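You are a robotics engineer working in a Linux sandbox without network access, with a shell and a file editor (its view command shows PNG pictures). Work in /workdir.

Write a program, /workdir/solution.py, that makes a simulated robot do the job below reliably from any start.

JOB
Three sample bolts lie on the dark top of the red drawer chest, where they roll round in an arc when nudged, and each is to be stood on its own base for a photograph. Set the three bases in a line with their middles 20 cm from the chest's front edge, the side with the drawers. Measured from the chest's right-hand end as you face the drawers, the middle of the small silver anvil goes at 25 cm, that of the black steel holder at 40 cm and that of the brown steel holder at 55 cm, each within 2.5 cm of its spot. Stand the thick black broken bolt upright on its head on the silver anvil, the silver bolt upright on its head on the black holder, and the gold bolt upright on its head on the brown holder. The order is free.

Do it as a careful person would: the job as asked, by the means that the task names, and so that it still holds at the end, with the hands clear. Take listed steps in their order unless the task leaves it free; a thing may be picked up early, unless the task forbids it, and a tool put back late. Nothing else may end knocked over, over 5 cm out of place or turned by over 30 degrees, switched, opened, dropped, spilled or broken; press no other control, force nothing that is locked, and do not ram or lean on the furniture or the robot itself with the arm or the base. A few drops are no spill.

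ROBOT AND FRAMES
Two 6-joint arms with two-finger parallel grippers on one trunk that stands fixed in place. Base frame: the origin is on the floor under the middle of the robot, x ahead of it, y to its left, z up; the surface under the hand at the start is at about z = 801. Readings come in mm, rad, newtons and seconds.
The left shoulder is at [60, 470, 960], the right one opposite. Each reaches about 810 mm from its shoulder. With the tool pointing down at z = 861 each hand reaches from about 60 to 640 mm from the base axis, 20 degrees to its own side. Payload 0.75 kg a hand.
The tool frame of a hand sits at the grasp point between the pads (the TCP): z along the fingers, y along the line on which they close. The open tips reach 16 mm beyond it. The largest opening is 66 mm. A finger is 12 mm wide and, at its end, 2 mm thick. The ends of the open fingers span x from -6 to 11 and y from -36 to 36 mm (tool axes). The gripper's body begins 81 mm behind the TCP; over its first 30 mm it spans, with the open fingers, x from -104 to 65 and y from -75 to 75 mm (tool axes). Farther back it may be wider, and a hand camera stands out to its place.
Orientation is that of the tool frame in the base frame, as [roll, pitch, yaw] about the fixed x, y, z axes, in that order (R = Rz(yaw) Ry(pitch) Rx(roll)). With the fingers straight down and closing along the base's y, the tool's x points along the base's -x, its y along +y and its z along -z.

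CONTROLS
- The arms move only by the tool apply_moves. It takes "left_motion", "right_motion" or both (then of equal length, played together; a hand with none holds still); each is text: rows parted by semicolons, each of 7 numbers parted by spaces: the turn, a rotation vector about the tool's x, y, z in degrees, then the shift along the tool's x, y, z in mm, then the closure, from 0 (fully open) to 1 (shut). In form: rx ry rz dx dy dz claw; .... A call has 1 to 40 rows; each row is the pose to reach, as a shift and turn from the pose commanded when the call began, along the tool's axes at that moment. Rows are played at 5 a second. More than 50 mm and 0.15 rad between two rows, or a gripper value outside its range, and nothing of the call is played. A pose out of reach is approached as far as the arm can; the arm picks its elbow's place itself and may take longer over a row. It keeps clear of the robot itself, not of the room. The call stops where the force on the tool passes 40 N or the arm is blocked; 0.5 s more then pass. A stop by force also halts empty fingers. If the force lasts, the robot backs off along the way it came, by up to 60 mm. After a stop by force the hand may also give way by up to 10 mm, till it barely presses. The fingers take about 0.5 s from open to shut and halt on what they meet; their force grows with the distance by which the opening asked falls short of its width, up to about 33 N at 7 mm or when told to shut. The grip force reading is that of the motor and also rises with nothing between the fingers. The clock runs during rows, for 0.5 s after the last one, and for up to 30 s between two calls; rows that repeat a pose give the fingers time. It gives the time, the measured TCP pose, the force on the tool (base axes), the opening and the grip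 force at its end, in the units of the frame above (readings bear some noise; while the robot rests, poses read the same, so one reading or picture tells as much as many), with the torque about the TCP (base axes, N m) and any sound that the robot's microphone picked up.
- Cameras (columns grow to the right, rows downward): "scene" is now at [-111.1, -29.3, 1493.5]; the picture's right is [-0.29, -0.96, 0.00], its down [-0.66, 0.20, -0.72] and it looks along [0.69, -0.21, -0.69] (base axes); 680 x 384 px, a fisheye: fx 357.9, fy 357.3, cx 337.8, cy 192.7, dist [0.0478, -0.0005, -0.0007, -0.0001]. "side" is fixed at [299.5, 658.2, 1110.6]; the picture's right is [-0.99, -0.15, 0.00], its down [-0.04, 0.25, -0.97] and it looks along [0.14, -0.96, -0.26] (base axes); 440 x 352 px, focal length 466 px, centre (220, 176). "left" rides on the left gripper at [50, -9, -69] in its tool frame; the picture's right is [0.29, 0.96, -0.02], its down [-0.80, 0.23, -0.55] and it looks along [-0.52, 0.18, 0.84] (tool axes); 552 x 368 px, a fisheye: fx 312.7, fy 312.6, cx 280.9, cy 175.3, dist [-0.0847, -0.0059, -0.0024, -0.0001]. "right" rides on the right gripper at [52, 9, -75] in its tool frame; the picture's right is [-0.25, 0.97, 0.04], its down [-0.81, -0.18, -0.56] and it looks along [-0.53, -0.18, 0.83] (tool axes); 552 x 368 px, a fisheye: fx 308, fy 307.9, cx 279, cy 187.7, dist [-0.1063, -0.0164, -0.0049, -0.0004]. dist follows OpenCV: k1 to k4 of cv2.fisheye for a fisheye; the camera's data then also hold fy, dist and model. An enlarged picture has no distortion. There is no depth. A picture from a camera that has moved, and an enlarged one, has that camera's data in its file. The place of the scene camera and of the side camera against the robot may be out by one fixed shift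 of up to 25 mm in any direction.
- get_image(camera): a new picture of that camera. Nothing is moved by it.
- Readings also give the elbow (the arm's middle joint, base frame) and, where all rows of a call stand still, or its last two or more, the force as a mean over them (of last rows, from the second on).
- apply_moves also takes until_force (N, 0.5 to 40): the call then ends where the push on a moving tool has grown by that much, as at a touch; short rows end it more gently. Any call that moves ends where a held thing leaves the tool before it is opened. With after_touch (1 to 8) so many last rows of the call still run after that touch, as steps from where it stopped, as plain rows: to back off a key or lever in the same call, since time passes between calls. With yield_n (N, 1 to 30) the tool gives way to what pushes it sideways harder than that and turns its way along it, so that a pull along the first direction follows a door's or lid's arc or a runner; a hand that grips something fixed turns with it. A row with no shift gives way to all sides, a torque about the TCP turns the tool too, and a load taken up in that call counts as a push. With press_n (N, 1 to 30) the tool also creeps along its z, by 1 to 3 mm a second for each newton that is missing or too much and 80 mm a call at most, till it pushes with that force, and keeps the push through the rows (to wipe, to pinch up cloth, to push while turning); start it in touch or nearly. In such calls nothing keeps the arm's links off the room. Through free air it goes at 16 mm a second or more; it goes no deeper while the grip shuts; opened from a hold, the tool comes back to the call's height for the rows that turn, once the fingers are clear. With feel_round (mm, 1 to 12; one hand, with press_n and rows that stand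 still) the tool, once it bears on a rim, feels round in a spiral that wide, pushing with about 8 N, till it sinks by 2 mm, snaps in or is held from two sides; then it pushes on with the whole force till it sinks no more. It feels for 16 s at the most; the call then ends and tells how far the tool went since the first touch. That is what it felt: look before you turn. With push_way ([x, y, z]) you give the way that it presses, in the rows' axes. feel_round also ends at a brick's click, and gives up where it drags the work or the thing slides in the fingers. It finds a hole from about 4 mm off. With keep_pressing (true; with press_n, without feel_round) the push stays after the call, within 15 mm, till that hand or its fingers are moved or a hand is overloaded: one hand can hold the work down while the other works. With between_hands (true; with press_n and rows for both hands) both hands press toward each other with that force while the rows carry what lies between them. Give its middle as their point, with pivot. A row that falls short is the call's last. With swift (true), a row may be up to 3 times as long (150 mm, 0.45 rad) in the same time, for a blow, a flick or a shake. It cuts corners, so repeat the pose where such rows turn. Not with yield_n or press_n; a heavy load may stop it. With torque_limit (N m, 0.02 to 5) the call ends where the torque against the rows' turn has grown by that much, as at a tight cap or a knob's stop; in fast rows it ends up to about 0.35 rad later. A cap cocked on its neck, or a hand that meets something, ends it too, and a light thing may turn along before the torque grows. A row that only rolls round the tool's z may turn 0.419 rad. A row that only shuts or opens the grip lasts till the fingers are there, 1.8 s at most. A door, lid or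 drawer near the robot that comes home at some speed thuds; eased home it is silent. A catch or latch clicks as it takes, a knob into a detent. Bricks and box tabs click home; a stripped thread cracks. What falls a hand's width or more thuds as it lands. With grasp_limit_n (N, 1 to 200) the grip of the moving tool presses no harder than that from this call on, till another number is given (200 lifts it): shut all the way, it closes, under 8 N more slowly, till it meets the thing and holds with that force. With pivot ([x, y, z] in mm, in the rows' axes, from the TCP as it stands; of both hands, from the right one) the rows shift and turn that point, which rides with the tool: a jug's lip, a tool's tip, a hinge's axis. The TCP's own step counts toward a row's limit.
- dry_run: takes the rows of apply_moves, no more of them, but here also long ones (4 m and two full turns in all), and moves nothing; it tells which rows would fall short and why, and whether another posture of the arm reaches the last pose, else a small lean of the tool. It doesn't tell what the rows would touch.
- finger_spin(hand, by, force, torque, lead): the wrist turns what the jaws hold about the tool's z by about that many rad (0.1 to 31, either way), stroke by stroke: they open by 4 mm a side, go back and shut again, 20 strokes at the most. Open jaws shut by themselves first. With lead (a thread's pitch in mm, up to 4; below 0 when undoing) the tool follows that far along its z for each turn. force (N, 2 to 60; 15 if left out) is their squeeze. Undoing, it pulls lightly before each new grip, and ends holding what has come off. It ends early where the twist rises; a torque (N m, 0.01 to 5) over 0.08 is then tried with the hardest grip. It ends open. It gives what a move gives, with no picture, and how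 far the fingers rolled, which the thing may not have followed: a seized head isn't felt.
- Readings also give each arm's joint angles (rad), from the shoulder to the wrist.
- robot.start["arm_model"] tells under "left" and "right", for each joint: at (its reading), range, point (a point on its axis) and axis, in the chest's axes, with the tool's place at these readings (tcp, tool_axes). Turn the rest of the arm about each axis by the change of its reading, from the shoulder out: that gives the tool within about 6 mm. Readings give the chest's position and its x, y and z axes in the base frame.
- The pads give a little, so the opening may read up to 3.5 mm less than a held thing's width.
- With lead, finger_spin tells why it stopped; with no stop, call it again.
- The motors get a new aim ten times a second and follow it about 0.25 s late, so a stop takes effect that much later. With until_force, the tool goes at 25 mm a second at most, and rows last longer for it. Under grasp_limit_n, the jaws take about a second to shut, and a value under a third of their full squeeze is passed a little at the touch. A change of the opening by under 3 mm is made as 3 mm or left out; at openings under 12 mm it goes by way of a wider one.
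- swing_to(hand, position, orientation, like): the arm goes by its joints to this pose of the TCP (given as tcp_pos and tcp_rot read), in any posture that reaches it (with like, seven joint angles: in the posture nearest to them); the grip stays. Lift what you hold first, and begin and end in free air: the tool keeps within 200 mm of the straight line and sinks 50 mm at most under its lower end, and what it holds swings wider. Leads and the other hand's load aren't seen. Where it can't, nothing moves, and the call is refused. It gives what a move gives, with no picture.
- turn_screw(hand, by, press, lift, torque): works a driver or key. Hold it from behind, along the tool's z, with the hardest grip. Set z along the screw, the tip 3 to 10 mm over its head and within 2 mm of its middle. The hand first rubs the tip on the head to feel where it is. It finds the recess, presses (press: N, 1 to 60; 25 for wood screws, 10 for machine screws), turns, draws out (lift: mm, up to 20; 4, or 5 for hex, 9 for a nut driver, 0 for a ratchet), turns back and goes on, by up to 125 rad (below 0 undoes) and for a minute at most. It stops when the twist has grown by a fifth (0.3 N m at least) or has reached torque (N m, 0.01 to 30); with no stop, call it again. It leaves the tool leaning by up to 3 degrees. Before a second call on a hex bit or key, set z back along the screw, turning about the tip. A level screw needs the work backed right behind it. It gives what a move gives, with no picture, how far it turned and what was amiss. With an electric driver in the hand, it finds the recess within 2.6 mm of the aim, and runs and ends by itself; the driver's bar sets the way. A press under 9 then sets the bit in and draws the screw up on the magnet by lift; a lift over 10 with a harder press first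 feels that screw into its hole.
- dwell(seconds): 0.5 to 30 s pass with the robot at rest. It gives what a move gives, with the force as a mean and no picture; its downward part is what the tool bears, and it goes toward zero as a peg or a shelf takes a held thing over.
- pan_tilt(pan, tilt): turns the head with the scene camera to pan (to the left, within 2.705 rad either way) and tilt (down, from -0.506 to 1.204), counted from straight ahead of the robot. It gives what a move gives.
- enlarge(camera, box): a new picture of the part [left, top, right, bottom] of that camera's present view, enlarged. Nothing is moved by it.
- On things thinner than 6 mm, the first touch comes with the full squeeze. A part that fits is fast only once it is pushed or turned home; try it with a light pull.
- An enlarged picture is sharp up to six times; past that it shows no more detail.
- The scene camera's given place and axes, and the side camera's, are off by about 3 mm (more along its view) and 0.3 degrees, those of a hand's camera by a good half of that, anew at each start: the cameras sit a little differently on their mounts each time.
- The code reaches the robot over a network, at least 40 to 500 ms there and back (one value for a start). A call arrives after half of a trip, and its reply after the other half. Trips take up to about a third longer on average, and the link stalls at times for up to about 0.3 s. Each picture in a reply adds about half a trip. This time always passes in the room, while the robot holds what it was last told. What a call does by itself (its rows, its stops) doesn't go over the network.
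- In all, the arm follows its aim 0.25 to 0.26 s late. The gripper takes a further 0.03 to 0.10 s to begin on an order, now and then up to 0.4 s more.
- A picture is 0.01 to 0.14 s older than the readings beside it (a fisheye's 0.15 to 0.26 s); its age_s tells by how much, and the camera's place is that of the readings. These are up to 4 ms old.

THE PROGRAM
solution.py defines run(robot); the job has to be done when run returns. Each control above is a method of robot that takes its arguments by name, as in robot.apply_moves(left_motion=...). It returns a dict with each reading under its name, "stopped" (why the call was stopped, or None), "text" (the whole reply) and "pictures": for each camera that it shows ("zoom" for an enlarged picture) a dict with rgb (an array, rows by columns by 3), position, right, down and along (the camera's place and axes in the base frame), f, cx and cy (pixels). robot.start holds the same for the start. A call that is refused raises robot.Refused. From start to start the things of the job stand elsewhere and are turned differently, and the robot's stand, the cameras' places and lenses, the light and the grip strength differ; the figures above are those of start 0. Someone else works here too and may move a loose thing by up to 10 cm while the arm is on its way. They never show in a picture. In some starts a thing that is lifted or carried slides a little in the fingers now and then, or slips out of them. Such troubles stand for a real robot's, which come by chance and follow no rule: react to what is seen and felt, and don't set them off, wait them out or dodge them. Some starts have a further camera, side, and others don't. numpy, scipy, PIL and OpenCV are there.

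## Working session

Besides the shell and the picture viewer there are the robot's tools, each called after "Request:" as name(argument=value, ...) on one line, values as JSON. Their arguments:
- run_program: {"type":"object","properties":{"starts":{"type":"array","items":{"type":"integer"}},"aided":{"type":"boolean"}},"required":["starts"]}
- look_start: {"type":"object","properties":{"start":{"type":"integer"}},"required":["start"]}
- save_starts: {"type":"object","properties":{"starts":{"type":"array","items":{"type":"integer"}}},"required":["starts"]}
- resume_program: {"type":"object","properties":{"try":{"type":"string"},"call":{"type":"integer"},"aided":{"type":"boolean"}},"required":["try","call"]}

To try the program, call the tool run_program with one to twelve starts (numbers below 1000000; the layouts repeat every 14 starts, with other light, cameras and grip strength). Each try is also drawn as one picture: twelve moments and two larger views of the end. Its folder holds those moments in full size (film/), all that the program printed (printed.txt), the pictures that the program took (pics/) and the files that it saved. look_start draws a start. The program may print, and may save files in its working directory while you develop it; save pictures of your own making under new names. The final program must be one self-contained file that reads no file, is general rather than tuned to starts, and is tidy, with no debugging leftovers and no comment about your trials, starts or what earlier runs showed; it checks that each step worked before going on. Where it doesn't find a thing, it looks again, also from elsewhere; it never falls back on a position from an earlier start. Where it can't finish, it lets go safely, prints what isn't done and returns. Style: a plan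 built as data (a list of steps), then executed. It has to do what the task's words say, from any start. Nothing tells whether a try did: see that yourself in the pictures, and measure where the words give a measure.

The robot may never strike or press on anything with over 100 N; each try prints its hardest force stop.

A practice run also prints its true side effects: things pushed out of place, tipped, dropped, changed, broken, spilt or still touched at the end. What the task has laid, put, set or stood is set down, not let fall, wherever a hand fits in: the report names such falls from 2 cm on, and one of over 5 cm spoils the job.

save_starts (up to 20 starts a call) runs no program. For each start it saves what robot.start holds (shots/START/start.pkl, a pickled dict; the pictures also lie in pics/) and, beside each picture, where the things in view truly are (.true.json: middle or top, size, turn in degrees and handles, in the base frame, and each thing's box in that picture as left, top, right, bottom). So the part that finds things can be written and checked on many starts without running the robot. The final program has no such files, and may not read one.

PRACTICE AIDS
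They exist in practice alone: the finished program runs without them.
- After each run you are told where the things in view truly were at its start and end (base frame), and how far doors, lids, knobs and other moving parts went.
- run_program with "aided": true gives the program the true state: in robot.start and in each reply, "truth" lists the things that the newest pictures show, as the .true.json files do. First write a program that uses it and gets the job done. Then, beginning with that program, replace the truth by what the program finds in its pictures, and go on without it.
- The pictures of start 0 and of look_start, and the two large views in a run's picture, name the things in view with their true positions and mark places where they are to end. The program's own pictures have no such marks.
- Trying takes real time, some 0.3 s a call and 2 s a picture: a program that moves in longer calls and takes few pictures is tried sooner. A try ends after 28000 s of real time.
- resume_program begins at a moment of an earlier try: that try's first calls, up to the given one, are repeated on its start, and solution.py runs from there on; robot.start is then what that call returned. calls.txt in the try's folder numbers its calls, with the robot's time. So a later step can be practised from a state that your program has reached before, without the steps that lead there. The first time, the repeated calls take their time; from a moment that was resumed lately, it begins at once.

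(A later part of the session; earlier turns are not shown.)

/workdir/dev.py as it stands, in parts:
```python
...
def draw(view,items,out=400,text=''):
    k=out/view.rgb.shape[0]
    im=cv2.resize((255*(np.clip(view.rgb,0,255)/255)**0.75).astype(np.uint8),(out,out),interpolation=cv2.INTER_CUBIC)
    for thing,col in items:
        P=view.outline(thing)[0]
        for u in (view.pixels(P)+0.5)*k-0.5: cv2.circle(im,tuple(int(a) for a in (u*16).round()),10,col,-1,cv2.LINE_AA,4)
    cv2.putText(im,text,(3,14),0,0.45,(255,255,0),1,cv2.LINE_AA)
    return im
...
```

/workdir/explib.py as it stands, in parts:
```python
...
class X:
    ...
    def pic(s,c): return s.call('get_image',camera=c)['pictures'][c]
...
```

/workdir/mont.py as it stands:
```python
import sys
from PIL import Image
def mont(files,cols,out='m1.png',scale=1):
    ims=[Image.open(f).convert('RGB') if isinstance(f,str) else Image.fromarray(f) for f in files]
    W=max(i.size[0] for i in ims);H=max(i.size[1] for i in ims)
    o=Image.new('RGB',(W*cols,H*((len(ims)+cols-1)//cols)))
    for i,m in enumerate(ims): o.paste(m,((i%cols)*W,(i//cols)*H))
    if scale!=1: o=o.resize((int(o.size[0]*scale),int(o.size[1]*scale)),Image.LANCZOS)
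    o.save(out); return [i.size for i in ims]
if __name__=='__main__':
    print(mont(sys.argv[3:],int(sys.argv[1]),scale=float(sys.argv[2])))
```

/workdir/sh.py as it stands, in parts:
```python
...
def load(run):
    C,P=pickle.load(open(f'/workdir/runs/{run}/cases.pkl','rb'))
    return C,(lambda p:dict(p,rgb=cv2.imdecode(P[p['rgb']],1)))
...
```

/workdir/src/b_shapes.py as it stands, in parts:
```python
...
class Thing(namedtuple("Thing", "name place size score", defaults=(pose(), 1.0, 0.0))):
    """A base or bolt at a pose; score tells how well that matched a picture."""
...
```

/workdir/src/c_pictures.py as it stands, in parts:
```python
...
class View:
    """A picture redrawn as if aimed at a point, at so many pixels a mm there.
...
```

Request:
run_program(starts=[20,22,23,26,27,31])

```text
start 20: the program ran to its end; ended at 378 s after 330 calls; force stops 0; side effects: none; picture: runs/011_start20/film.png
truly, at the start (base frame, mm): threaded bolt holder middle [543.0, -84.0, 819.0], turned -109.0 degrees; fixture chest top top [452.0, 339.0, 795.0], turned -92.0 degrees; m-twenty hex bolt middle [381.0, -279.0, 807.0], turned -92.0 degrees; small spare anvil middle [491.0, -478.0, 817.0], turned 77.0 degrees; broken bolt middle [403.0, -460.0, 810.0], turned -92.0 degrees; threaded bolt holder middle [508.0, 126.0, 815.0], turned -65.0 degrees; m-twenty hex bolt middle [413.0, 140.0, 807.0], turned -92.0 degrees; m-sixteen wedges drawer middle [386.0, 116.0, 676.0], slid to 0.0 (shut 0.0, open 240.0); m-sixteen washer middle [599.0, -343.0, 796.0], turned -50.0 degrees; m-twenty wedges drawer middle [373.0, -334.0, 676.0], slid to 0.0 (shut 0.0, open 240.0)
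truly, at the end (base frame, mm): threaded bolt holder middle [472.0, -161.0, 819.0], turned -112.0 degrees; fixture chest top top [452.0, 339.0, 795.0], turned -92.0 degrees; m-twenty hex bolt middle [473.0, -163.0, 879.0], turned -47.0 degrees; small spare anvil middle [466.0, -313.0, 817.0], turned 96.0 degrees; broken bolt middle [468.0, -313.0, 882.0], turned -50.0 degrees; threaded bolt holder middle [478.0, -14.0, 815.0], turned -74.0 degrees; m-twenty hex bolt middle [478.0, -14.0, 871.0], turned -137.0 degrees; impact record sheet middle [448.0, 539.0, 795.0], its own corners [[329.0, 402.0, 795.0], [538.0, 381.0, 795.0], [567.0, 677.0, 795.0], [358.0, 697.0, 795.0]], 100% lying open; m-twelve wedges drawer middle [355.0, 567.0, 676.0], slid to 42.7 (shut 0.0, open 240.0); m-twenty wedges drawer middle [373.0, -334.0, 676.0], slid to 0.0 (shut 0.0, open 240.0); m-sixteen washer middle [599.0, -343.0, 796.0], turned -50.0 degrees; wedge test plate middle [377.0, 683.0, 648.0], turned -92.0 degrees
truly, parts that move: m-sixteen wedges drawer slides from 0 (shut) to 240 (open) mm: 0 at the start, 0 to 0 on the way, 0 at the end; m-twenty wedges drawer slides from 0 (shut) to 240 (open) mm: 0 at the start, 0 to 0 on the way, 0 at the end; m-twelve wedges drawer slides from 0 (shut) to 240 (open) mm: 42.7 at the start, 42.7 to 42.7 on the way, 42.7 at the end; m-twenty holders drawer slides from 0 (shut) to 240 (open) mm: 0 at the start, 0 to 0 on the way, 0 at the end; m-sixteen holders drawer slides from 0 (shut) to 240 (open) mm: 0 at the start, 0 to 0 on the way, 0 at the end
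calls 330 t 375 real 774 Done: each bolt stands on its base.

start 22: the program ran to its end; ended at 590 s after 436 calls; force stops 0; side effects: none; picture: runs/011_start22/film.png
truly, at the start (base frame, mm): threaded bolt holder middle [433.0, -21.0, 822.0], turned -113.0 degrees; fixture chest top top [433.0, 363.0, 799.0], turned -90.0 degrees; m-twenty hex bolt middle [376.0, -257.0, 812.0], turned -90.0 degrees; small spare anvil middle [568.0, -449.0, 823.0], turned -60.0 degrees; broken bolt middle [401.0, -437.0, 815.0], turned -90.0 degrees; threaded bolt holder middle [532.0, 109.0, 819.0], turned 145.0 degrees; m-twenty hex bolt middle [398.0, 163.0, 812.0], turned -90.0 degrees; m-sixteen washer middle [554.0, -294.0, 801.0], turned -53.0 degrees; m-sixteen wedges drawer middle [334.0, 138.0, 680.0], slid to 37.3 (shut 0.0, open 240.0); m-twenty wedges drawer middle [369.0, -312.0, 680.0], slid to 0.0 (shut 0.0, open 240.0); wedge test plate middle [345.0, 140.0, 654.0], turned -90.0 degrees
truly, at the end (base frame, mm): threaded bolt holder middle [463.0, -132.0, 822.0], turned -123.0 degrees; fixture chest top top [433.0, 363.0, 799.0], turned -90.0 degrees; m-twenty hex bolt middle [461.0, -132.0, 882.0], turned -55.0 degrees; small spare anvil middle [465.0, -284.0, 823.0], turned -73.0 degrees; broken bolt middle [467.0, -281.0, 889.0], turned -71.0 degrees; threaded bolt holder middle [463.0, 16.0, 819.0], turned 104.0 degrees; m-twenty hex bolt middle [463.0, 15.0, 874.0], turned -139.0 degrees; impact record sheet middle [424.0, 563.0, 800.0], its own corners [[308.0, 423.0, 800.0], [517.0, 407.0, 799.0], [540.0, 703.0, 800.0], [330.0, 719.0, 800.0]], 100% lying open; m-twelve wedges drawer middle [348.0, 588.0, 680.0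], slid to 25.5 (shut 0.0, open 240.0); m-sixteen washer middle [554.0, -294.0, 801.0], turned -53.0 degrees; m-twenty wedges drawer middle [369.0, -312.0, 680.0], slid to 0.0 (shut 0.0, open 240.0); wedge test plate middle [341.0, 255.0, 653.0], turned -90.0 degrees
truly, parts that move: m-sixteen wedges drawer slides from 0 (shut) to 240 (open) mm: 37.3 at the start, 37.3 to 37.3 on the way, 37.3 at the end; m-twenty wedges drawer slides from 0 (shut) to 240 (open) mm: 0 at the start, 0 to 0 on the way, 0 at the end; m-twelve wedges drawer slides from 0 (shut) to 240 (open) mm: 25.5 at the start, 25.5 to 25.5 on the way, 25.5 at the end; m-twenty holders drawer slides from 0 (shut) to 240 (open) mm: 0 at the start, 0 to 0 on the way, 0 at the end; m-sixteen holders drawer slides from 0 (shut) to 240 (open) mm: 47.1 at the start, 47.1 to 47.1 on the way, 47.1 at the end
calls 436 t 584 real 1154 left hand does not see brown holder where it was|silver bolt is not where plan expects it|Done: each bolt stands on its base.

start 23: the program ran to its end; ended at 426 s after 365 calls; force stops 0; side effects: none; picture: runs/011_start23/film.png
truly, at the start (base frame, mm): threaded bolt holder middle [559.0, -19.0, 820.0], turned -144.0 degrees; fixture chest top top [445.0, 433.0, 796.0], turned -86.0 degrees; m-twenty hex bolt middle [437.0, -189.0, 809.0], turned -86.0 degrees; small spare anvil middle [526.0, -279.0, 817.0], turned 120.0 degrees; broken bolt middle [476.0, -367.0, 811.0], turned -86.0 degrees; threaded bolt holder middle [568.0, 242.0, 816.0], turned -141.0 degrees; m-twenty hex bolt middle [426.0, 231.0, 809.0], turned -86.0 degrees; m-sixteen wedges drawer middle [363.0, 202.0, 677.0], slid to 38.3 (shut 0.0, open 240.0); wedge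 test plate middle [388.0, 98.0, 652.0], turned -86.0 degrees; wedge test plate middle [374.0, 204.0, 651.0], turned -86.0 degrees; m-twenty wedges drawer middle [434.0, -244.0, 677.0], slid to 0.0 (shut 0.0, open 240.0); m-sixteen washer middle [641.0, -210.0, 797.0], turned -59.0 degrees; wedge test plate middle [361.0, 319.0, 650.0], turned -86.0 degrees
truly, at the end (base frame, mm): threaded bolt holder middle [514.0, -63.0, 820.0], turned -154.0 degrees; fixture chest top top [445.0, 433.0, 796.0], turned -86.0 degrees; m-twenty hex bolt middle [515.0, -62.0, 881.0], turned -51.0 degrees; small spare anvil middle [527.0, -211.0, 817.0], turned 122.0 degrees; broken bolt middle [530.0, -211.0, 880.0], turned -61.0 degrees; threaded bolt holder middle [499.0, 83.0, 816.0], turned -175.0 degrees; m-twenty hex bolt middle [500.0, 83.0, 873.0], turned -130.0 degrees; impact record sheet middle [421.0, 632.0, 796.0], its own corners [[316.0, 483.0, 796.0], [526.0, 484.0, 796.0], [525.0, 781.0, 796.0], [316.0, 780.0, 796.0]], 100% lying open; m-twelve wedges drawer middle [369.0, 653.0, 677.0], slid to 0.0 (shut 0.0, open 240.0); wedge test plate middle [361.0, 319.0, 650.0], turned -86.0 degrees; m-twenty wedges drawer middle [434.0, -244.0, 677.0], slid to 0.0 (shut 0.0, open 240.0)
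truly, parts that move: m-sixteen wedges drawer slides from 0 (shut) to 240 (open) mm: 38.3 at the start, 38.3 to 38.3 on the way, 38.3 at the end; m-twenty wedges drawer slides from 0 (shut) to 240 (open) mm: 0 at the start, 0 to 0 on the way, 0 at the end; m-twelve wedges drawer slides from 0 (shut) to 240 (open) mm: 0 at the start, 0 to 0 on the way, 0 at the end; m-twenty holders drawer slides from 0 (shut) to 240 (open) mm: 0 at the start, 0 to 0 on the way, 0 at the end; m-sixteen holders drawer slides from 0 (shut) to 240 (open) mm: 0 at the start, 0 to 0 on the way, 0 at the end; m-sixteen washers drawer slides from 0 (shut) to 240 (open) mm: 46.7 at the start, 46.7 to 46.7 on the way, 46.7 at the end; m-twenty washers drawer slides from 0 (shut) to 240 (open) mm: 28.9 at the start, 28.9 to 28.9 on the way, 28.9 at the end
calls 365 t 423 real 886 Done: each bolt stands on its base.

start 26: the program ran to its end; ended at 387 s after 359 calls; force stops 0; side effects: none; picture: runs/011_start26/film.png
truly, at the start (base frame, mm): threaded bolt holder middle [471.0, 15.0, 815.0], turned 89.0 degrees; fixture chest top top [452.0, 421.0, 791.0], turned -89.0 degrees; m-twenty hex bolt middle [404.0, -199.0, 804.0], turned -89.0 degrees; small spare anvil middle [588.0, -357.0, 813.0], turned -41.0 degrees; broken bolt middle [433.0, -379.0, 807.0], turned -89.0 degrees; threaded bolt holder middle [601.0, 196.0, 811.0], turned 100.0 degrees; m-twenty hex bolt middle [420.0, 221.0, 804.0], turned -89.0 degrees; m-sixteen wedges drawer middle [394.0, 195.0, 673.0], slid to 0.0 (shut 0.0, open 240.0); m-sixteen washer middle [564.0, -226.0, 793.0], turned -53.0 degrees; m-twenty wedges drawer middle [369.0, -255.0, 673.0], slid to 29.1 (shut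 0.0, open 240.0)
truly, at the end (base frame, mm): threaded bolt holder middle [488.0, -75.0, 815.0], turned 80.0 degrees; fixture chest top top [452.0, 421.0, 791.0], turned -89.0 degrees; m-twenty hex bolt middle [492.0, -74.0, 874.0], turned -49.0 degrees; small spare anvil middle [490.0, -229.0, 813.0], turned -6.0 degrees; broken bolt middle [494.0, -228.0, 877.0], turned -60.0 degrees; threaded bolt holder middle [490.0, 74.0, 811.0], turned 87.0 degrees; m-twenty hex bolt middle [489.0, 73.0, 867.0], turned -129.0 degrees; impact record sheet middle [440.0, 621.0, 792.0], its own corners [[326.0, 479.0, 792.0], [536.0, 467.0, 792.0], [553.0, 763.0, 792.0], [343.0, 775.0, 792.0]], 100% lying open; m-twelve wedges drawer middle [389.0, 645.0, 673.0], slid to 0.0 (shut 0.0, open 240.0); wedge test plate middle [372.0, -372.0, 648.0], turned -89.0 degrees; m-twenty wedges drawer middle [369.0, -255.0, 673.0], slid to 29.1 (shut 0.0, open 240.0); m-sixteen washer middle [564.0, -226.0, 793.0], turned -53.0 degrees
truly, parts that move: m-sixteen wedges drawer slides from 0 (shut) to 240 (open) mm: 0 at the start, 0 to 0 on the way, 0 at the end; m-twenty wedges drawer slides from 0 (shut) to 240 (open) mm: 29.1 at the start, 29.1 to 29.1 on the way, 29.1 at the end; m-twelve wedges drawer slides from 0 (shut) to 240 (open) mm: 0 at the start, 0 to 0 on the way, 0 at the end; m-sixteen holders drawer slides from 0 (shut) to 240 (open) mm: 0 at the start, 0 to 0 on the way, 0 at the end
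calls 359 t 385 real 815 right hand does not see anvil where it was|Done: each bolt stands on its base.

start 27: the program ran to its end; ended at 442 s after 352 calls; force stops 0; side effects: none; picture: runs/011_start27/film.png
truly, at the start (base frame, mm): threaded bolt holder middle [573.0, -60.0, 814.0], turned 118.0 degrees; fixture chest top top [455.0, 361.0, 790.0], turned -93.0 degrees; m-twenty hex bolt middle [367.0, -255.0, 803.0], turned -93.0 degrees; small spare anvil middle [489.0, -359.0, 812.0], turned -174.0 degrees; broken bolt middle [383.0, -437.0, 805.0], turned -93.0 degrees; threaded bolt holder middle [569.0, 127.0, 811.0], turned -6.0 degrees; m-twenty hex bolt middle [410.0, 163.0, 803.0], turned -93.0 degrees; m-sixteen wedges drawer middle [382.0, 139.0, 671.0], slid to 0.0 (shut 0.0, open 240.0); m-sixteen washer middle [574.0, -302.0, 792.0], turned -104.0 degrees; m-twenty wedges drawer middle [357.0, -310.0, 671.0], slid to 0.0 (shut 0.0, open 240.0)
truly, at the end (base frame, mm): threaded bolt holder middle [458.0, -132.0, 814.0], turned 76.0 degrees; fixture chest top top [455.0, 361.0, 790.0], turned -93.0 degrees; m-twenty hex bolt middle [459.0, -133.0, 875.0], turned -50.0 degrees; small spare anvil middle [453.0, -288.0, 812.0], turned -163.0 degrees; broken bolt middle [455.0, -286.0, 876.0], turned -80.0 degrees; threaded bolt holder middle [469.0, 14.0, 811.0], turned -16.0 degrees; m-twenty hex bolt middle [467.0, 12.0, 867.0], turned -139.0 degrees; impact record sheet middle [457.0, 561.0, 790.0], its own corners [[334.0, 427.0, 790.0], [542.0, 400.0, 790.0], [579.0, 695.0, 790.0], [371.0, 721.0, 791.0]], 100% lying open; m-twelve wedges drawer middle [361.0, 591.0, 671.0], slid to 46.5 (shut 0.0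, open 240.0); wedge test plate middle [379.0, 483.0, 647.0], turned -93.0 degrees; m-twenty wedges drawer middle [357.0, -310.0, 671.0], slid to 0.0 (shut 0.0, open 240.0); m-sixteen washer middle [574.0, -302.0, 792.0], turned -104.0 degrees; wedge test plate middle [387.0, 706.0, 644.0], turned -93.0 degrees
truly, parts that move: m-sixteen wedges drawer slides from 0 (shut) to 240 (open) mm: 0 at the start, 0 to 0 on the way, 0 at the end; m-twenty wedges drawer slides from 0 (shut) to 240 (open) mm: 0 at the start, 0 to 0 on the way, 0 at the end; m-twelve wedges drawer slides from 0 (shut) to 240 (open) mm: 46.5 at the start, 46.5 to 46.5 on the way, 46.5 at the end; m-twenty holders drawer slides from 0 (shut) to 240 (open) mm: 0 at the start, 0 to 0 on the way, 0 at the end; m-sixteen holders drawer slides from 0 (shut) to 240 (open) mm: 46.6 at the start, 46.6 to 46.6 on the way, 46.6 at the end
calls 352 t 438 real 897 Done: each bolt stands on its base.

start 31: the program ran to its end; ended at 581 s after 468 calls; force stops 0; side effects: none; picture: runs/011_start31/film.png
truly, at the start (base frame, mm): threaded bolt holder middle [456.0, -58.0, 834.0], turned -67.0 degrees; fixture chest top top [494.0, 306.0, 809.0], turned -96.0 degrees; m-twenty hex bolt middle [379.0, -306.0, 822.0], turned -96.0 degrees; small spare anvil middle [491.0, -520.0, 831.0], turned -135.0 degrees; broken bolt middle [387.0, -487.0, 825.0], turned -96.0 degrees; threaded bolt holder middle [556.0, 88.0, 830.0], turned 143.0 degrees; m-twenty hex bolt middle [441.0, 110.0, 822.0], turned -96.0 degrees; m-sixteen washer middle [584.0, -358.0, 811.0], turned -73.0 degrees; m-sixteen wedges drawer middle [412.0, 88.0, 690.0], slid to 0.0 (shut 0.0, open 240.0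); m-twenty wedges drawer middle [339.0, -357.0, 690.0], slid to 27.8 (shut 0.0, open 240.0); wedge test plate middle [350.0, -244.0, 663.0], turned -96.0 degrees; wedge test plate middle [345.0, -362.0, 664.0], turned -96.0 degrees; wedge test plate middle [329.0, -473.0, 666.0], turned -96.0 degrees
truly, at the end (base frame, mm): threaded bolt holder middle [477.0, -190.0, 834.0], turned -78.0 degrees; fixture chest top top [494.0, 306.0, 809.0], turned -96.0 degrees; m-twenty hex bolt middle [477.0, -190.0, 895.0], turned -59.0 degrees; small spare anvil middle [462.0, -343.0, 831.0], turned -115.0 degrees; broken bolt middle [463.0, -342.0, 895.0], turned -50.0 degrees; threaded bolt holder middle [489.0, -43.0, 830.0], turned 106.0 degrees; m-twenty hex bolt middle [490.0, -43.0, 887.0], turned -130.0 degrees; impact record sheet middle [504.0, 506.0, 810.0], its own corners [[376.0, 377.0, 810.0], [583.0, 342.0, 809.0], [633.0, 635.0, 810.0], [426.0, 670.0, 810.0]], 100% lying open; m-twenty wedges drawer middle [339.0, -357.0, 690.0], slid to 27.8 (shut 0.0, open 240.0); wedge test plate middle [329.0, -473.0, 666.0], turned -96.0 degrees; m-twelve wedges drawer middle [456.0, 536.0, 690.0], slid to 0.0 (shut 0.0, open 240.0); m-sixteen washer middle [584.0, -358.0, 811.0], turned -73.0 degrees; wedge test plate middle [345.0, -362.0, 664.0], turned -96.0 degrees; wedge test plate middle [350.0, -244.0, 663.0], turned -96.0 degrees
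truly, parts that move: m-sixteen wedges drawer slides from 0 (shut) to 240 (open) mm: 0 at the start, 0 to 0 on the way, 0 at the end; m-twenty wedges drawer slides from 0 (shut) to 240 (open) mm: 27.8 at the start, 27.8 to 27.8 on the way, 27.8 at the end; m-twelve wedges drawer slides from 0 (shut) to 240 (open) mm: 0 at the start, 0 to 0 on the way, 0 at the end; m-sixteen holders drawer slides from 0 (shut) to 240 (open) mm: 0 at the start, 0 to 0 on the way, 0 at the end
calls 468 t 578 real 1204 move brown holder to a handier place|move gold bolt to a handier place|right hand does not see anvil where it was|Done: each bolt stands on its base.
```

```bash
cd /workdir && ./rep 011 '*' '!! '
```

```text
== 011_start20
375.2 off [('broke', '2.2 0.6 0.')]
375.2 ## Done: each bolt stands on its base.
== 011_start22
103.3 fit#103 sight brown holder reach 20 score 0.05 d [-3.7 -16. 15.4]
103.3 ## the left hand does not see the brown holder where it was
110.9 off [('brown', '14.5 91.1 0.')]
314.7 fit#325 sight black holder reach 5 score 0.11 d [2.1 -4.7 -0.4]
321.6 fit#333 sight black holder reach 5 score 0.20 d [-0.2 0.3 -0.2]
331.9 fit#344 sight black holder reach 5 score 0.27 d [2.2 -6.1 -2.9]
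348.1 off [('silve', '8.1 9.5 0.')]
348.1 ## the silver bolt is not where the plan expects it
396.4 fit#412 sight black holder reach 14 score 0.40 d [-0.2 -0.2 0.9]
402.7 fit#419 sight black holder reach 5 score 0.31 d [-1.1 1.1 -0.8]
423.2 fit#446 sight black holder reach 5 score 0.41 d [1. -0.1 0.1]
440.0 off [('silve', '-2.6 -0.6 0.')]
554.2 fit#576 sight anvil reach 5 score 0.00 d [0. 0. 0.]
558.7 fit#582 sight anvil reach 5 score 0.00 d [0. 0. 0.]
567.9 fit#592 sight anvil reach 5 score 0.00 d [0. 0. 0.]
584.3 off [('broke', '1.2 2.9 0.')]
584.3 ## Done: each bolt stands on its base.
== 011_start23
39.5 still_there#42 black holder False 0.28
385.1 fit#460 sight anvil reach 5 score 0.41 d [0.1 -1.1 -0.6]
391.0 fit#469 sight anvil reach 5 score 0.40 d [-0.4 0.3 2.5]
423.4 off [('broke', '3.1 0.7 0.')]
423.4 ## Done: each bolt stands on its base.
== 011_start26
84.7 still_there#102 brown holder False 0.20
231.1 fit#294 sight black holder reach 5 score 0.37 d [1.4 3.3 5.5]
236.8 fit#302 sight black holder reach 5 score 0.40 d [0.1 1.7 2.3]
240.3 fit#309 sight black holder reach 5 score 0.23 d [-0.3 1.4 2.5]
261.9 off [('silve', '2.5 0.7 0.')]
271.8 fit#348 sight anvil reach 20 score 0.13 d [28.7 11.9 12.5]
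271.8 ## the right hand does not see the anvil where it was
278.0 off [('anvil', '-73.9 -32.7 0.')]
361.6 fit#471 sight anvil reach 5 score 0.00 d [0. 0. 0.]
364.1 fit#476 sight anvil reach 5 score 0.28 d [-1. 0.1 -1.7]
372.2 fit#487 sight anvil reach 5 score 0.00 d [0. 0. 0.]
385.2 off [('broke', '2.7 1.1 0.')]
385.2 ## Done: each bolt stands on its base.
== 011_start27
42.0 still_there#45 black holder False 0.26
233.3 off [('gold', '-2.6 -2.2 0.')]
410.6 fit#463 sight anvil reach 5 score 0.39 d [0.6 -0.6 0.9]
423.3 fit#481 sight anvil reach 5 score 0.41 d [-0.2 0.4 0.3]
438.2 ## Done: each bolt stands on its base.
== 011_start31
95.3 ## move the brown holder to a handier place
207.3 ## move the gold bolt to a handier place
444.0 fit#505 sight anvil reach 20 score 0.06 d [11.1 -16.5 -1.6]
444.0 ## the right hand does not see the anvil where it was
448.6 off [('anvil', '52.9 -40.6 0.')]
578.1 ## Done: each bolt stands on its base.
```

View /workdir/runs/011_start22/film.png

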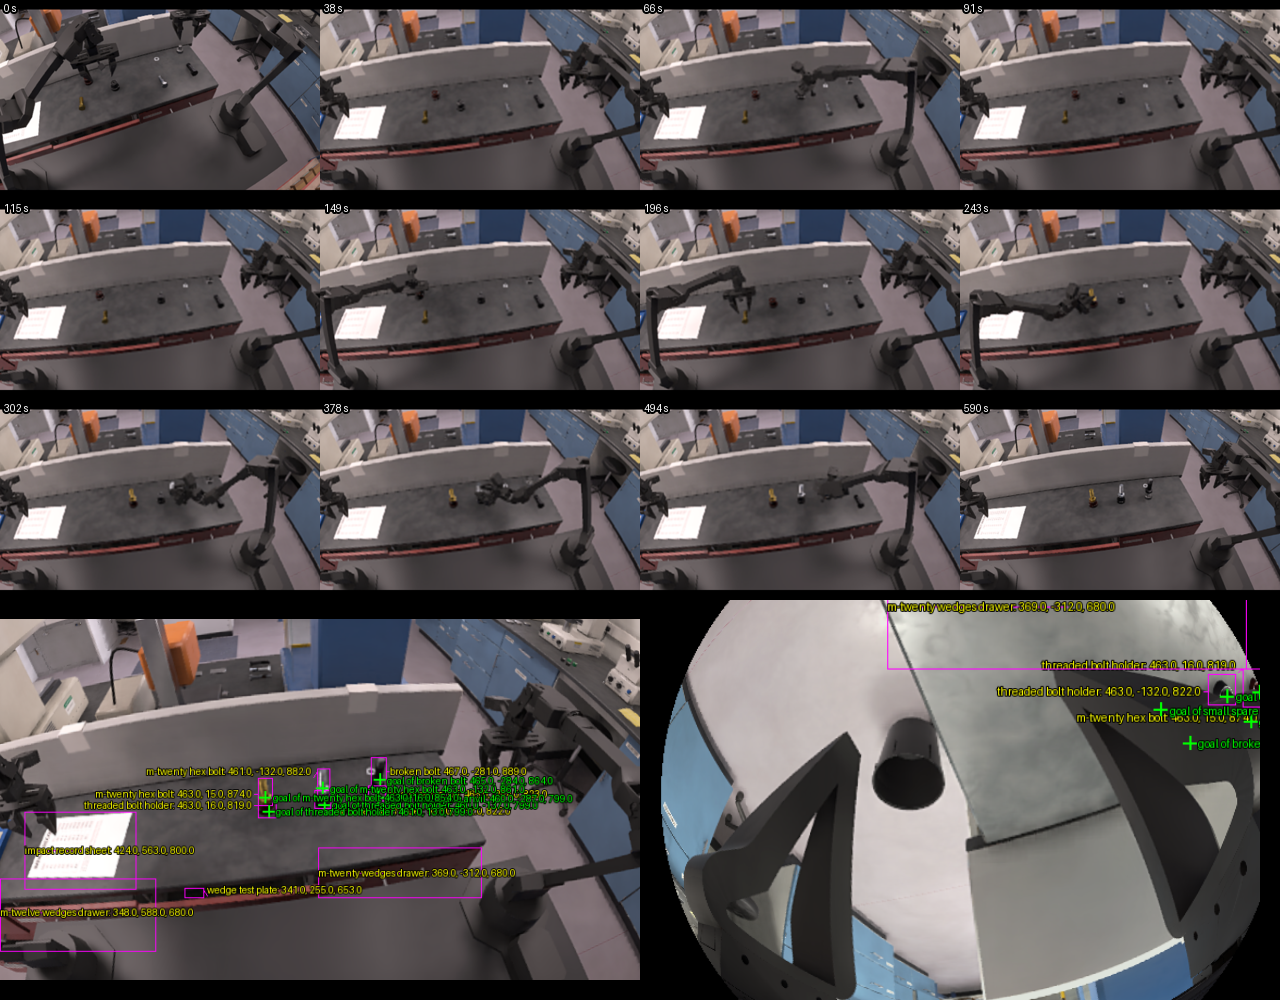

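```bash
cd /workdir && W=170 ./lg 011_start22 296 349 | cut -c1-170; cat sh.py sh2.py
```

```text
296.0 swing r [418. -233. 874.8] [0.59, 0.15, 2.25, -0.2, 0.15, 0.3] miss [-0.2 0.4 0.1] lead [2 -45 6 6 -10 -13]
297.7 swing r [435.1 -225.9 876.1] [0.5, 0.24, 2.39, -0.37, -0.48, 0.21] miss [0.6 -0.1 7.6] lead [-4 -4 3 -4 -15 0]
299.0 fit#307 held silver bolt reach 13 score 0.65 d [-0.1 0.3 -0.3] rot [0.2 0.2 0.2]
299.0 load at 31.0 [-0.2 1. 0.6] slant 14.8 side -0.8 w 18.6
299.0 fit#308 sight black holder reach 30 score 0.55 d [0.3 7.3 11.1] rot [-0.5 -0.7 0.]
299.0 hand right offs [-0.2 -0.8 -0.3 1.6 -1.4 -1.5] shift [-1. -3.2 -10.3] twist [-0.3 -1.6 0.6] foot-top [-36.7 -110.3 -10.3] tilt [11.1 9.]
302.4 glide r by [38.6 46.9 4.8] miss [-1.9 -3.1 -2.4] [0.1 0.3 -0.5] z 873.9 lead [2 -7 -19 -3 -3 1] F [-7.4, -7.9, 5.7]
303.6 glide r by [1.9 3.1 2.4] miss [0. 1.4 -0.7] [-0.4 -0.2 0.4] z 875.7 lead [1 -10 -15 -2 2 6] F [-10.6, -7.9, 2.7]
304.9 fit#314 held silver bolt reach 13 score 0.57 d [0.1 0.1 0.1] rot [0.1 -0.2 0.2]
304.9 load at 30.9 [-0.2 1. 0.7] slant 15.1 side -0.8 w 18.6
304.9 fit#315 sight black holder reach 14 score 0.56 d [5.3 6.8 -1.8] rot [-1.6 3. 0.]
304.9 hand right offs [-0.4 -0.6 0.1 2. -2.8 -2.3] shift [-9.9 -9. -11.4] twist [0. -4.1 0.5] foot-top [2.5 -63.5 -5.3] tilt [-3.4 -1.3]
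307.4 glide r by [7.6 12.4 17.8] miss [-0. -1.1 -10.6] [-0.8 1.3 -0.1] z 882.7 lead [3 -46 -10 3 -10 1] F [-3.8, -2.8, -14.1]
308.8 glide r by [0. 1.1 10.6] miss [0.4 1.8 2.5] [0.2 -0.3 0.3] z 895.8 lead [2 -44 -4 9 -9 -4] F [4.1, 5.4, -9.6]
310.0 glide r by [-0.4 -1.8 -2.5] miss [1.6 0.2 2.6] [0.3 -0.2 -0.1] z 895.8 lead [4 -8 0 12 -9 -9] F [-0.1, 1.2, 6.1]
311.2 glide r by [-1.6 -0.2 -2.6] miss [1.4 0. -0.] [0.2 0.1 -0.1] z 893.2 lead [6 -11 4 14 -9 -13] F [1.8, 1.3, 4.4]
313.4 glide r by [-9.5 51.8 -2.] miss [-0.7 0.6 0.9] [0. -0. -0.2] z 892.2 lead [1 -8 -11 0 -10 -5] F [-10.8, -11.5, 2.6]
314.7 fit#324 held silver bolt reach 13 score 0.58 d [0.1 0. 0.2] rot [0. -0.2 -0.5]
314.7 load at 30.7 [-0.2 1. 0.8] slant 15.2 side -0.7 w 18.6
314.7 fit#325 sight black holder reach 5 score 0.11 d [2.1 -4.7 -0.4] rot [0.1 0. 0.]
316.7 glide r by [0.6 -0.7 -7.1] miss [-0.3 -0.3 -1.6] [-0.2 0.1 0.1] z 883.5 lead [-2 -11 -12 1 -11 3] F [-10.2, -6.6, 5.7]
317.9 glide r by [0.3 0.3 1.6] miss [1.5 -1.9 -0.9] [0.1 0.1 -0.3] z 884.2 lead [2 -47 -12 0 -7 1] F [0.9, -0.5, -8.8]
319.1 glide r by [-1.5 1.9 0.9] miss [1. -1.2 -0.7] [0.1 0. -0.3] z 884.4 lead [4 -49 -13 -3 -3 -5] F [0.2, 0.6, -13.4]
320.3 glide r by [-1. 1.2 0.7] miss [-0.4 0.4 -0.1] [-0.1 -0.1 0.3] z 885.0 lead [4 -49 -13 2 -2 -5] F [-0.2, -0.6, -15.6]
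321.6 fit#332 held silver bolt reach 13 score 0.62 d [0.1 -0.4 0.2] rot [-0.2 0.6 0.1]
321.6 load at 30.5 [-0.2 0.6 0.6] slant 14.6 side -0.9 w 18.6
321.6 fit#333 sight black holder reach 5 score 0.20 d [-0.2 0.3 -0.2] rot [-0.1 0.1 -0.]
323.5 glide r by [0.4 0.1 -2.] miss [-2.7 0.6 -0.4] [-0.1 0.1 0.] z 882.6 lead [-2 -7 -2 -7 -9 1] F [4.2, 3.1, 5.3]
324.8 glide r by [2.7 -0.6 -2.] miss [-1.9 0.7 -0.4] [-0.1 0. 0.] z 880.1 lead [-7 -6 -17 -15 -8 7] F [-7.8, -5.5, 5.9]
325.9 glide r by [1.9 -0.7 -2.] miss [1.3 0.9 1.1] [-0.1 -0.4 0.2] z 879.3 lead [-6 -7 -12 -12 -7 11] F [-10.5, -6.9, 7.2]
327.2 glide r by [-1.3 -0.9 -2.] miss [1.7 0.8 2.2] [0.4 -0.4 0.1] z 879.5 lead [-4 -8 3 -2 -1 7] F [4.5, 4.8, 5.0]
328.4 glide r by [-1.7 -0.8 -2.] miss [0.8 -0.3 1.1] [0.1 -0.1 0.] z 878.6 lead [0 -48 4 1 0 0] F [11.4, 9.1, -14.1]
329.7 glide r by [-0.8 0.3 -2.] miss [1.2 -0.6 3.1] [0.2 -0.2 -0.3] z 879.6 lead [1 -3 5 -5 -3 3] F [2.5, 0.0, 5.0]
331.9 fit#343 held silver bolt reach 13 score 0.60 d [-0.4 0. 0.] rot [0.9 -1.7 -0.2]
331.9 load at 30.4 [-0.2 0.9 0.5] slant 16.5 side -0.5 w 18.6
331.9 fit#344 sight black holder reach 5 score 0.27 d [2.2 -6.1 -2.9] rot [0.4 -0.1 0.]
335.4 grip 23.6 23.7 0.1 moved [0.2 -0.2 -0.]
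337.0 grip 30.6 30.7 0.1 moved [0. 0. 0.]
338.6 grip 66.0 65.6 0.0 moved [0. 0. 0.]
341.6 glide r by [-51.9 -43.7 17.3] miss [6. 4.1 10.2] [0.9 -1. -0.1] z 906.9 lead [-1 -41 11 2 -12 1] F [10.9, 10.6, -9.7]
343.2 swing r [388.8 -248.2 933.6] [0.61, -0.09, 2.45, -0.03, -0.15, -0.01] miss [-0.9 -0.9 1.] lead [-2 -35 5 13 4 -9]
344.9 swing r [357.5 -328.6 960.1] [0.46, -0.38, 2.45, -0.02, 0.38, -0.04] miss [-2. 0.1 0.4] lead [-3 -26 -13 0 9 4]
346.5 swing r [327.8 -410.2 986.1] [0.24, -0.5, 2.33, -0.01, 0.91, -0.06] miss [-0.8 -0.4 -0.1] lead [-3 -26 -12 -3 2 3]
348.1 swing r [299. -494.6 1011.] [-0.08, -0.38, 2.09, 0.0, 1.43, -0.08] miss [-0.3 0.7 1.2] lead [-7 4 -16 4 9 -1]
348.1 survey anvil 0.65 [307 88 0] black 0.73 [201 403 0] broke 0.62 [98 99 19] brown 0.75 [201 550 0] gold 0.53 [200 549 38] silve 0.60 [209 412 46] d[8.1 9.5 0.] missin
348.1 ## the silver bolt is not where the plan expects it
348.1 survey anvil 0.65 [307 88 0] black 0.72 [201 403 0] broke 0.62 [98 99 19] brown 0.75 [201 550 0] gold 0.53 [200 549 38] silve 0.59 [209 412 46] missing set()
348.1 ## stand the silver bolt on the black holder
# sh.py run ids... : draw logged fits
from dev import *
def load(run):
    C,P=pickle.load(open(f'/workdir/runs/{run}/cases.pkl','rb'))
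    return C,(lambda p:dict(p,rgb=cv2.imdecode(P[p['rgb']],1)))
def raw(p,items,screens=(),text=''):
    im=(255*(p['rgb']/255.)**0.75).astype(np.uint8)
    for t,col in items:
        P=View(p,t.middle,80,1.0,screens).outline(t)[0]
        for u in project(p,P): cv2.circle(im,tuple(int(a) for a in (u*16).round()),10,col,-1,cv2.LINE_AA,4)
    cv2.putText(im,text,(3,14),0,0.5,(255,255,0),1,cv2.LINE_AA); return im
if __name__=='__main__':
    ims=[]
    for a in sys.argv[1:]:
        if 'start' in a: C,pic=load(a); continue
        c=C[int(a)]
        if c[0]=='near': ims.append(raw(pic(c[1]),[(Thing(*c[2][0]),(255,60,60)),(Thing(*c[6]),(0,255,0))],c[5],'%s %.2f'%(a,c[6][3])))
        if c[0]=='pic': ims.append(raw(pic(c[1]),[],text=a))
        if c[0]=='scene': t=Thing(*c[2]); ims.append(draw(View(pic(c[1]),t.middle,85,2.0),[(t,(0,255,0))],368,'%s %s %.2f'%(a,t.name,t.score)))
    mont(ims,min(3,len(ims)))
from sh import *
ims=[]
for a in sys.argv[1:]:
    if 'start' in a: C,pic=load(a); continue
    c=C[int(a)]; t=Thing(*c[6]); v=View(pic(c[1]),t.middle,55,3.0,c[5])
    ims.append(draw(v,[(Thing(*c[2][0]),(255,60,60)),(t,(0,255,0))],560,'%s %.2f'%(a,t.score)))
mont(ims,min(3,len(ims)))
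```

```bash
cd /workdir && python sh.py 011_start22 308 315 325 333 344 412
```

```text
(no output)
```

View /workdir/m1.png

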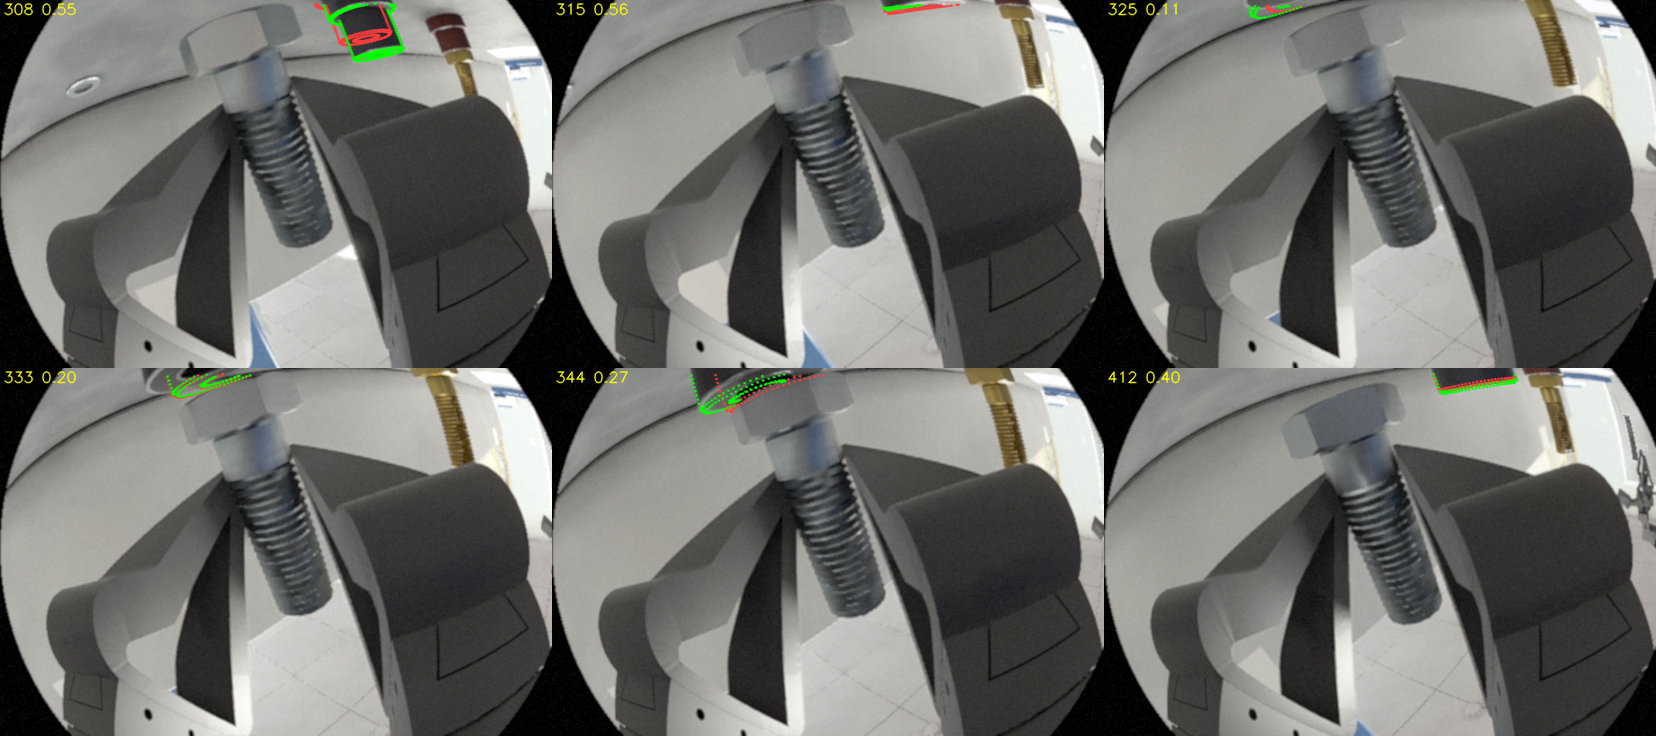

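```bash
cd /workdir && cat dev.py | head -60; cat sh3.py; cat > t17.py <<'E'
from sh import *
import glob
ims=[]
for d in sorted(glob.glob('runs/01[01]_*')):
    run=d[5:]; C,pic=load(run)
    for i,c in enumerate(C):
        if c[0]=='rest':
            t=Thing(*c[2]); v=View(pic(c[1]),t.middle-[0,0,15],75,2.0)
            ims.append(draw(v,[],240,'%s %d'%(run[9:],i)))
mont(ims,7)
E
python t17.py
```

```text
import glob,pickle,sys,time
exec(compile(''.join(open(f).read() for f in sorted(glob.glob('/workdir/src/*.py'))),'src','exec'))
from mont import mont
from explib import named
np.set_printoptions(precision=2,suppress=True,linewidth=200)
NM={'anvil':'anvil','black':'black holder','brown':'brown holder','broken':'broken bolt','silver':'silver bolt','gold':'gold bolt'}
def draw(view,items,out=400,text=''):
    k=out/view.rgb.shape[0]
    im=cv2.resize((255*(np.clip(view.rgb,0,255)/255)**0.75).astype(np.uint8),(out,out),interpolation=cv2.INTER_CUBIC)
    for thing,col in items:
        P=view.outline(thing)[0]
        for u in (view.pixels(P)+0.5)*k-0.5: cv2.circle(im,tuple(int(a) for a in (u*16).round()),10,col,-1,cv2.LINE_AA,4)
    cv2.putText(im,text,(3,14),0,0.45,(255,255,0),1,cv2.LINE_AA)
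    return im
class FakeCam:
    def __init__(s,n):
        s.L=pickle.load(open(f'/workdir/runs/00{3 if n in(0,1,3) else 4}_start{n}/log.pkl','rb')); s.start=s.L[0][2]; s.T=named(s.L[4][2]['truth'])
    def pan_tilt(s,**k): pass
    def dwell(s,**k): pass
    def get_image(s,camera): return s.L[4][2]
    def enlarge(s,camera,box):
        if box[2]-box[0]>300: return s.L[5][2]
        c=np.reshape(box,(2,2)).mean(0)
        return min((e for e in s.L[8:15] if e[0]=='enlarge'),key=lambda e:np.abs(np.reshape(e[1]['box'],(2,2)).mean(0)-c).max())[2]
from sh import *
ims=[]
for a in sys.argv[1:]:
    if 'start' in a: C,pic=load(a); P={c[1]['rgb']:c for c in C if c[0]=='pic'}; continue
    i,k=map(int,a.split('+')); c=[c for c in C[i:] if c[0]=='near' and len(c[2])>3][k]; _,_,tool,w=P[c[1]['rgb']]
    scr=[ConvexHull(apply(tool,k.reshape(-1,3))).equations*[1,1,1,-1] for k in finger_corners(w+5)]
    t=find_near(pic(c[1]),[Thing(*v) for v in c[2]],c[3],c[4],scr); v=View(pic(c[1]),t.middle,55,3.0,scr); l=t.at(inverse(tool)@t.place)
    ims.append(draw(v,[(t,(0,255,0))],500,'%s %.2f %.1f'%(a,t.score,angle(l.axis,UP)-90)))
mont(ims,min(3,len(ims)))
```

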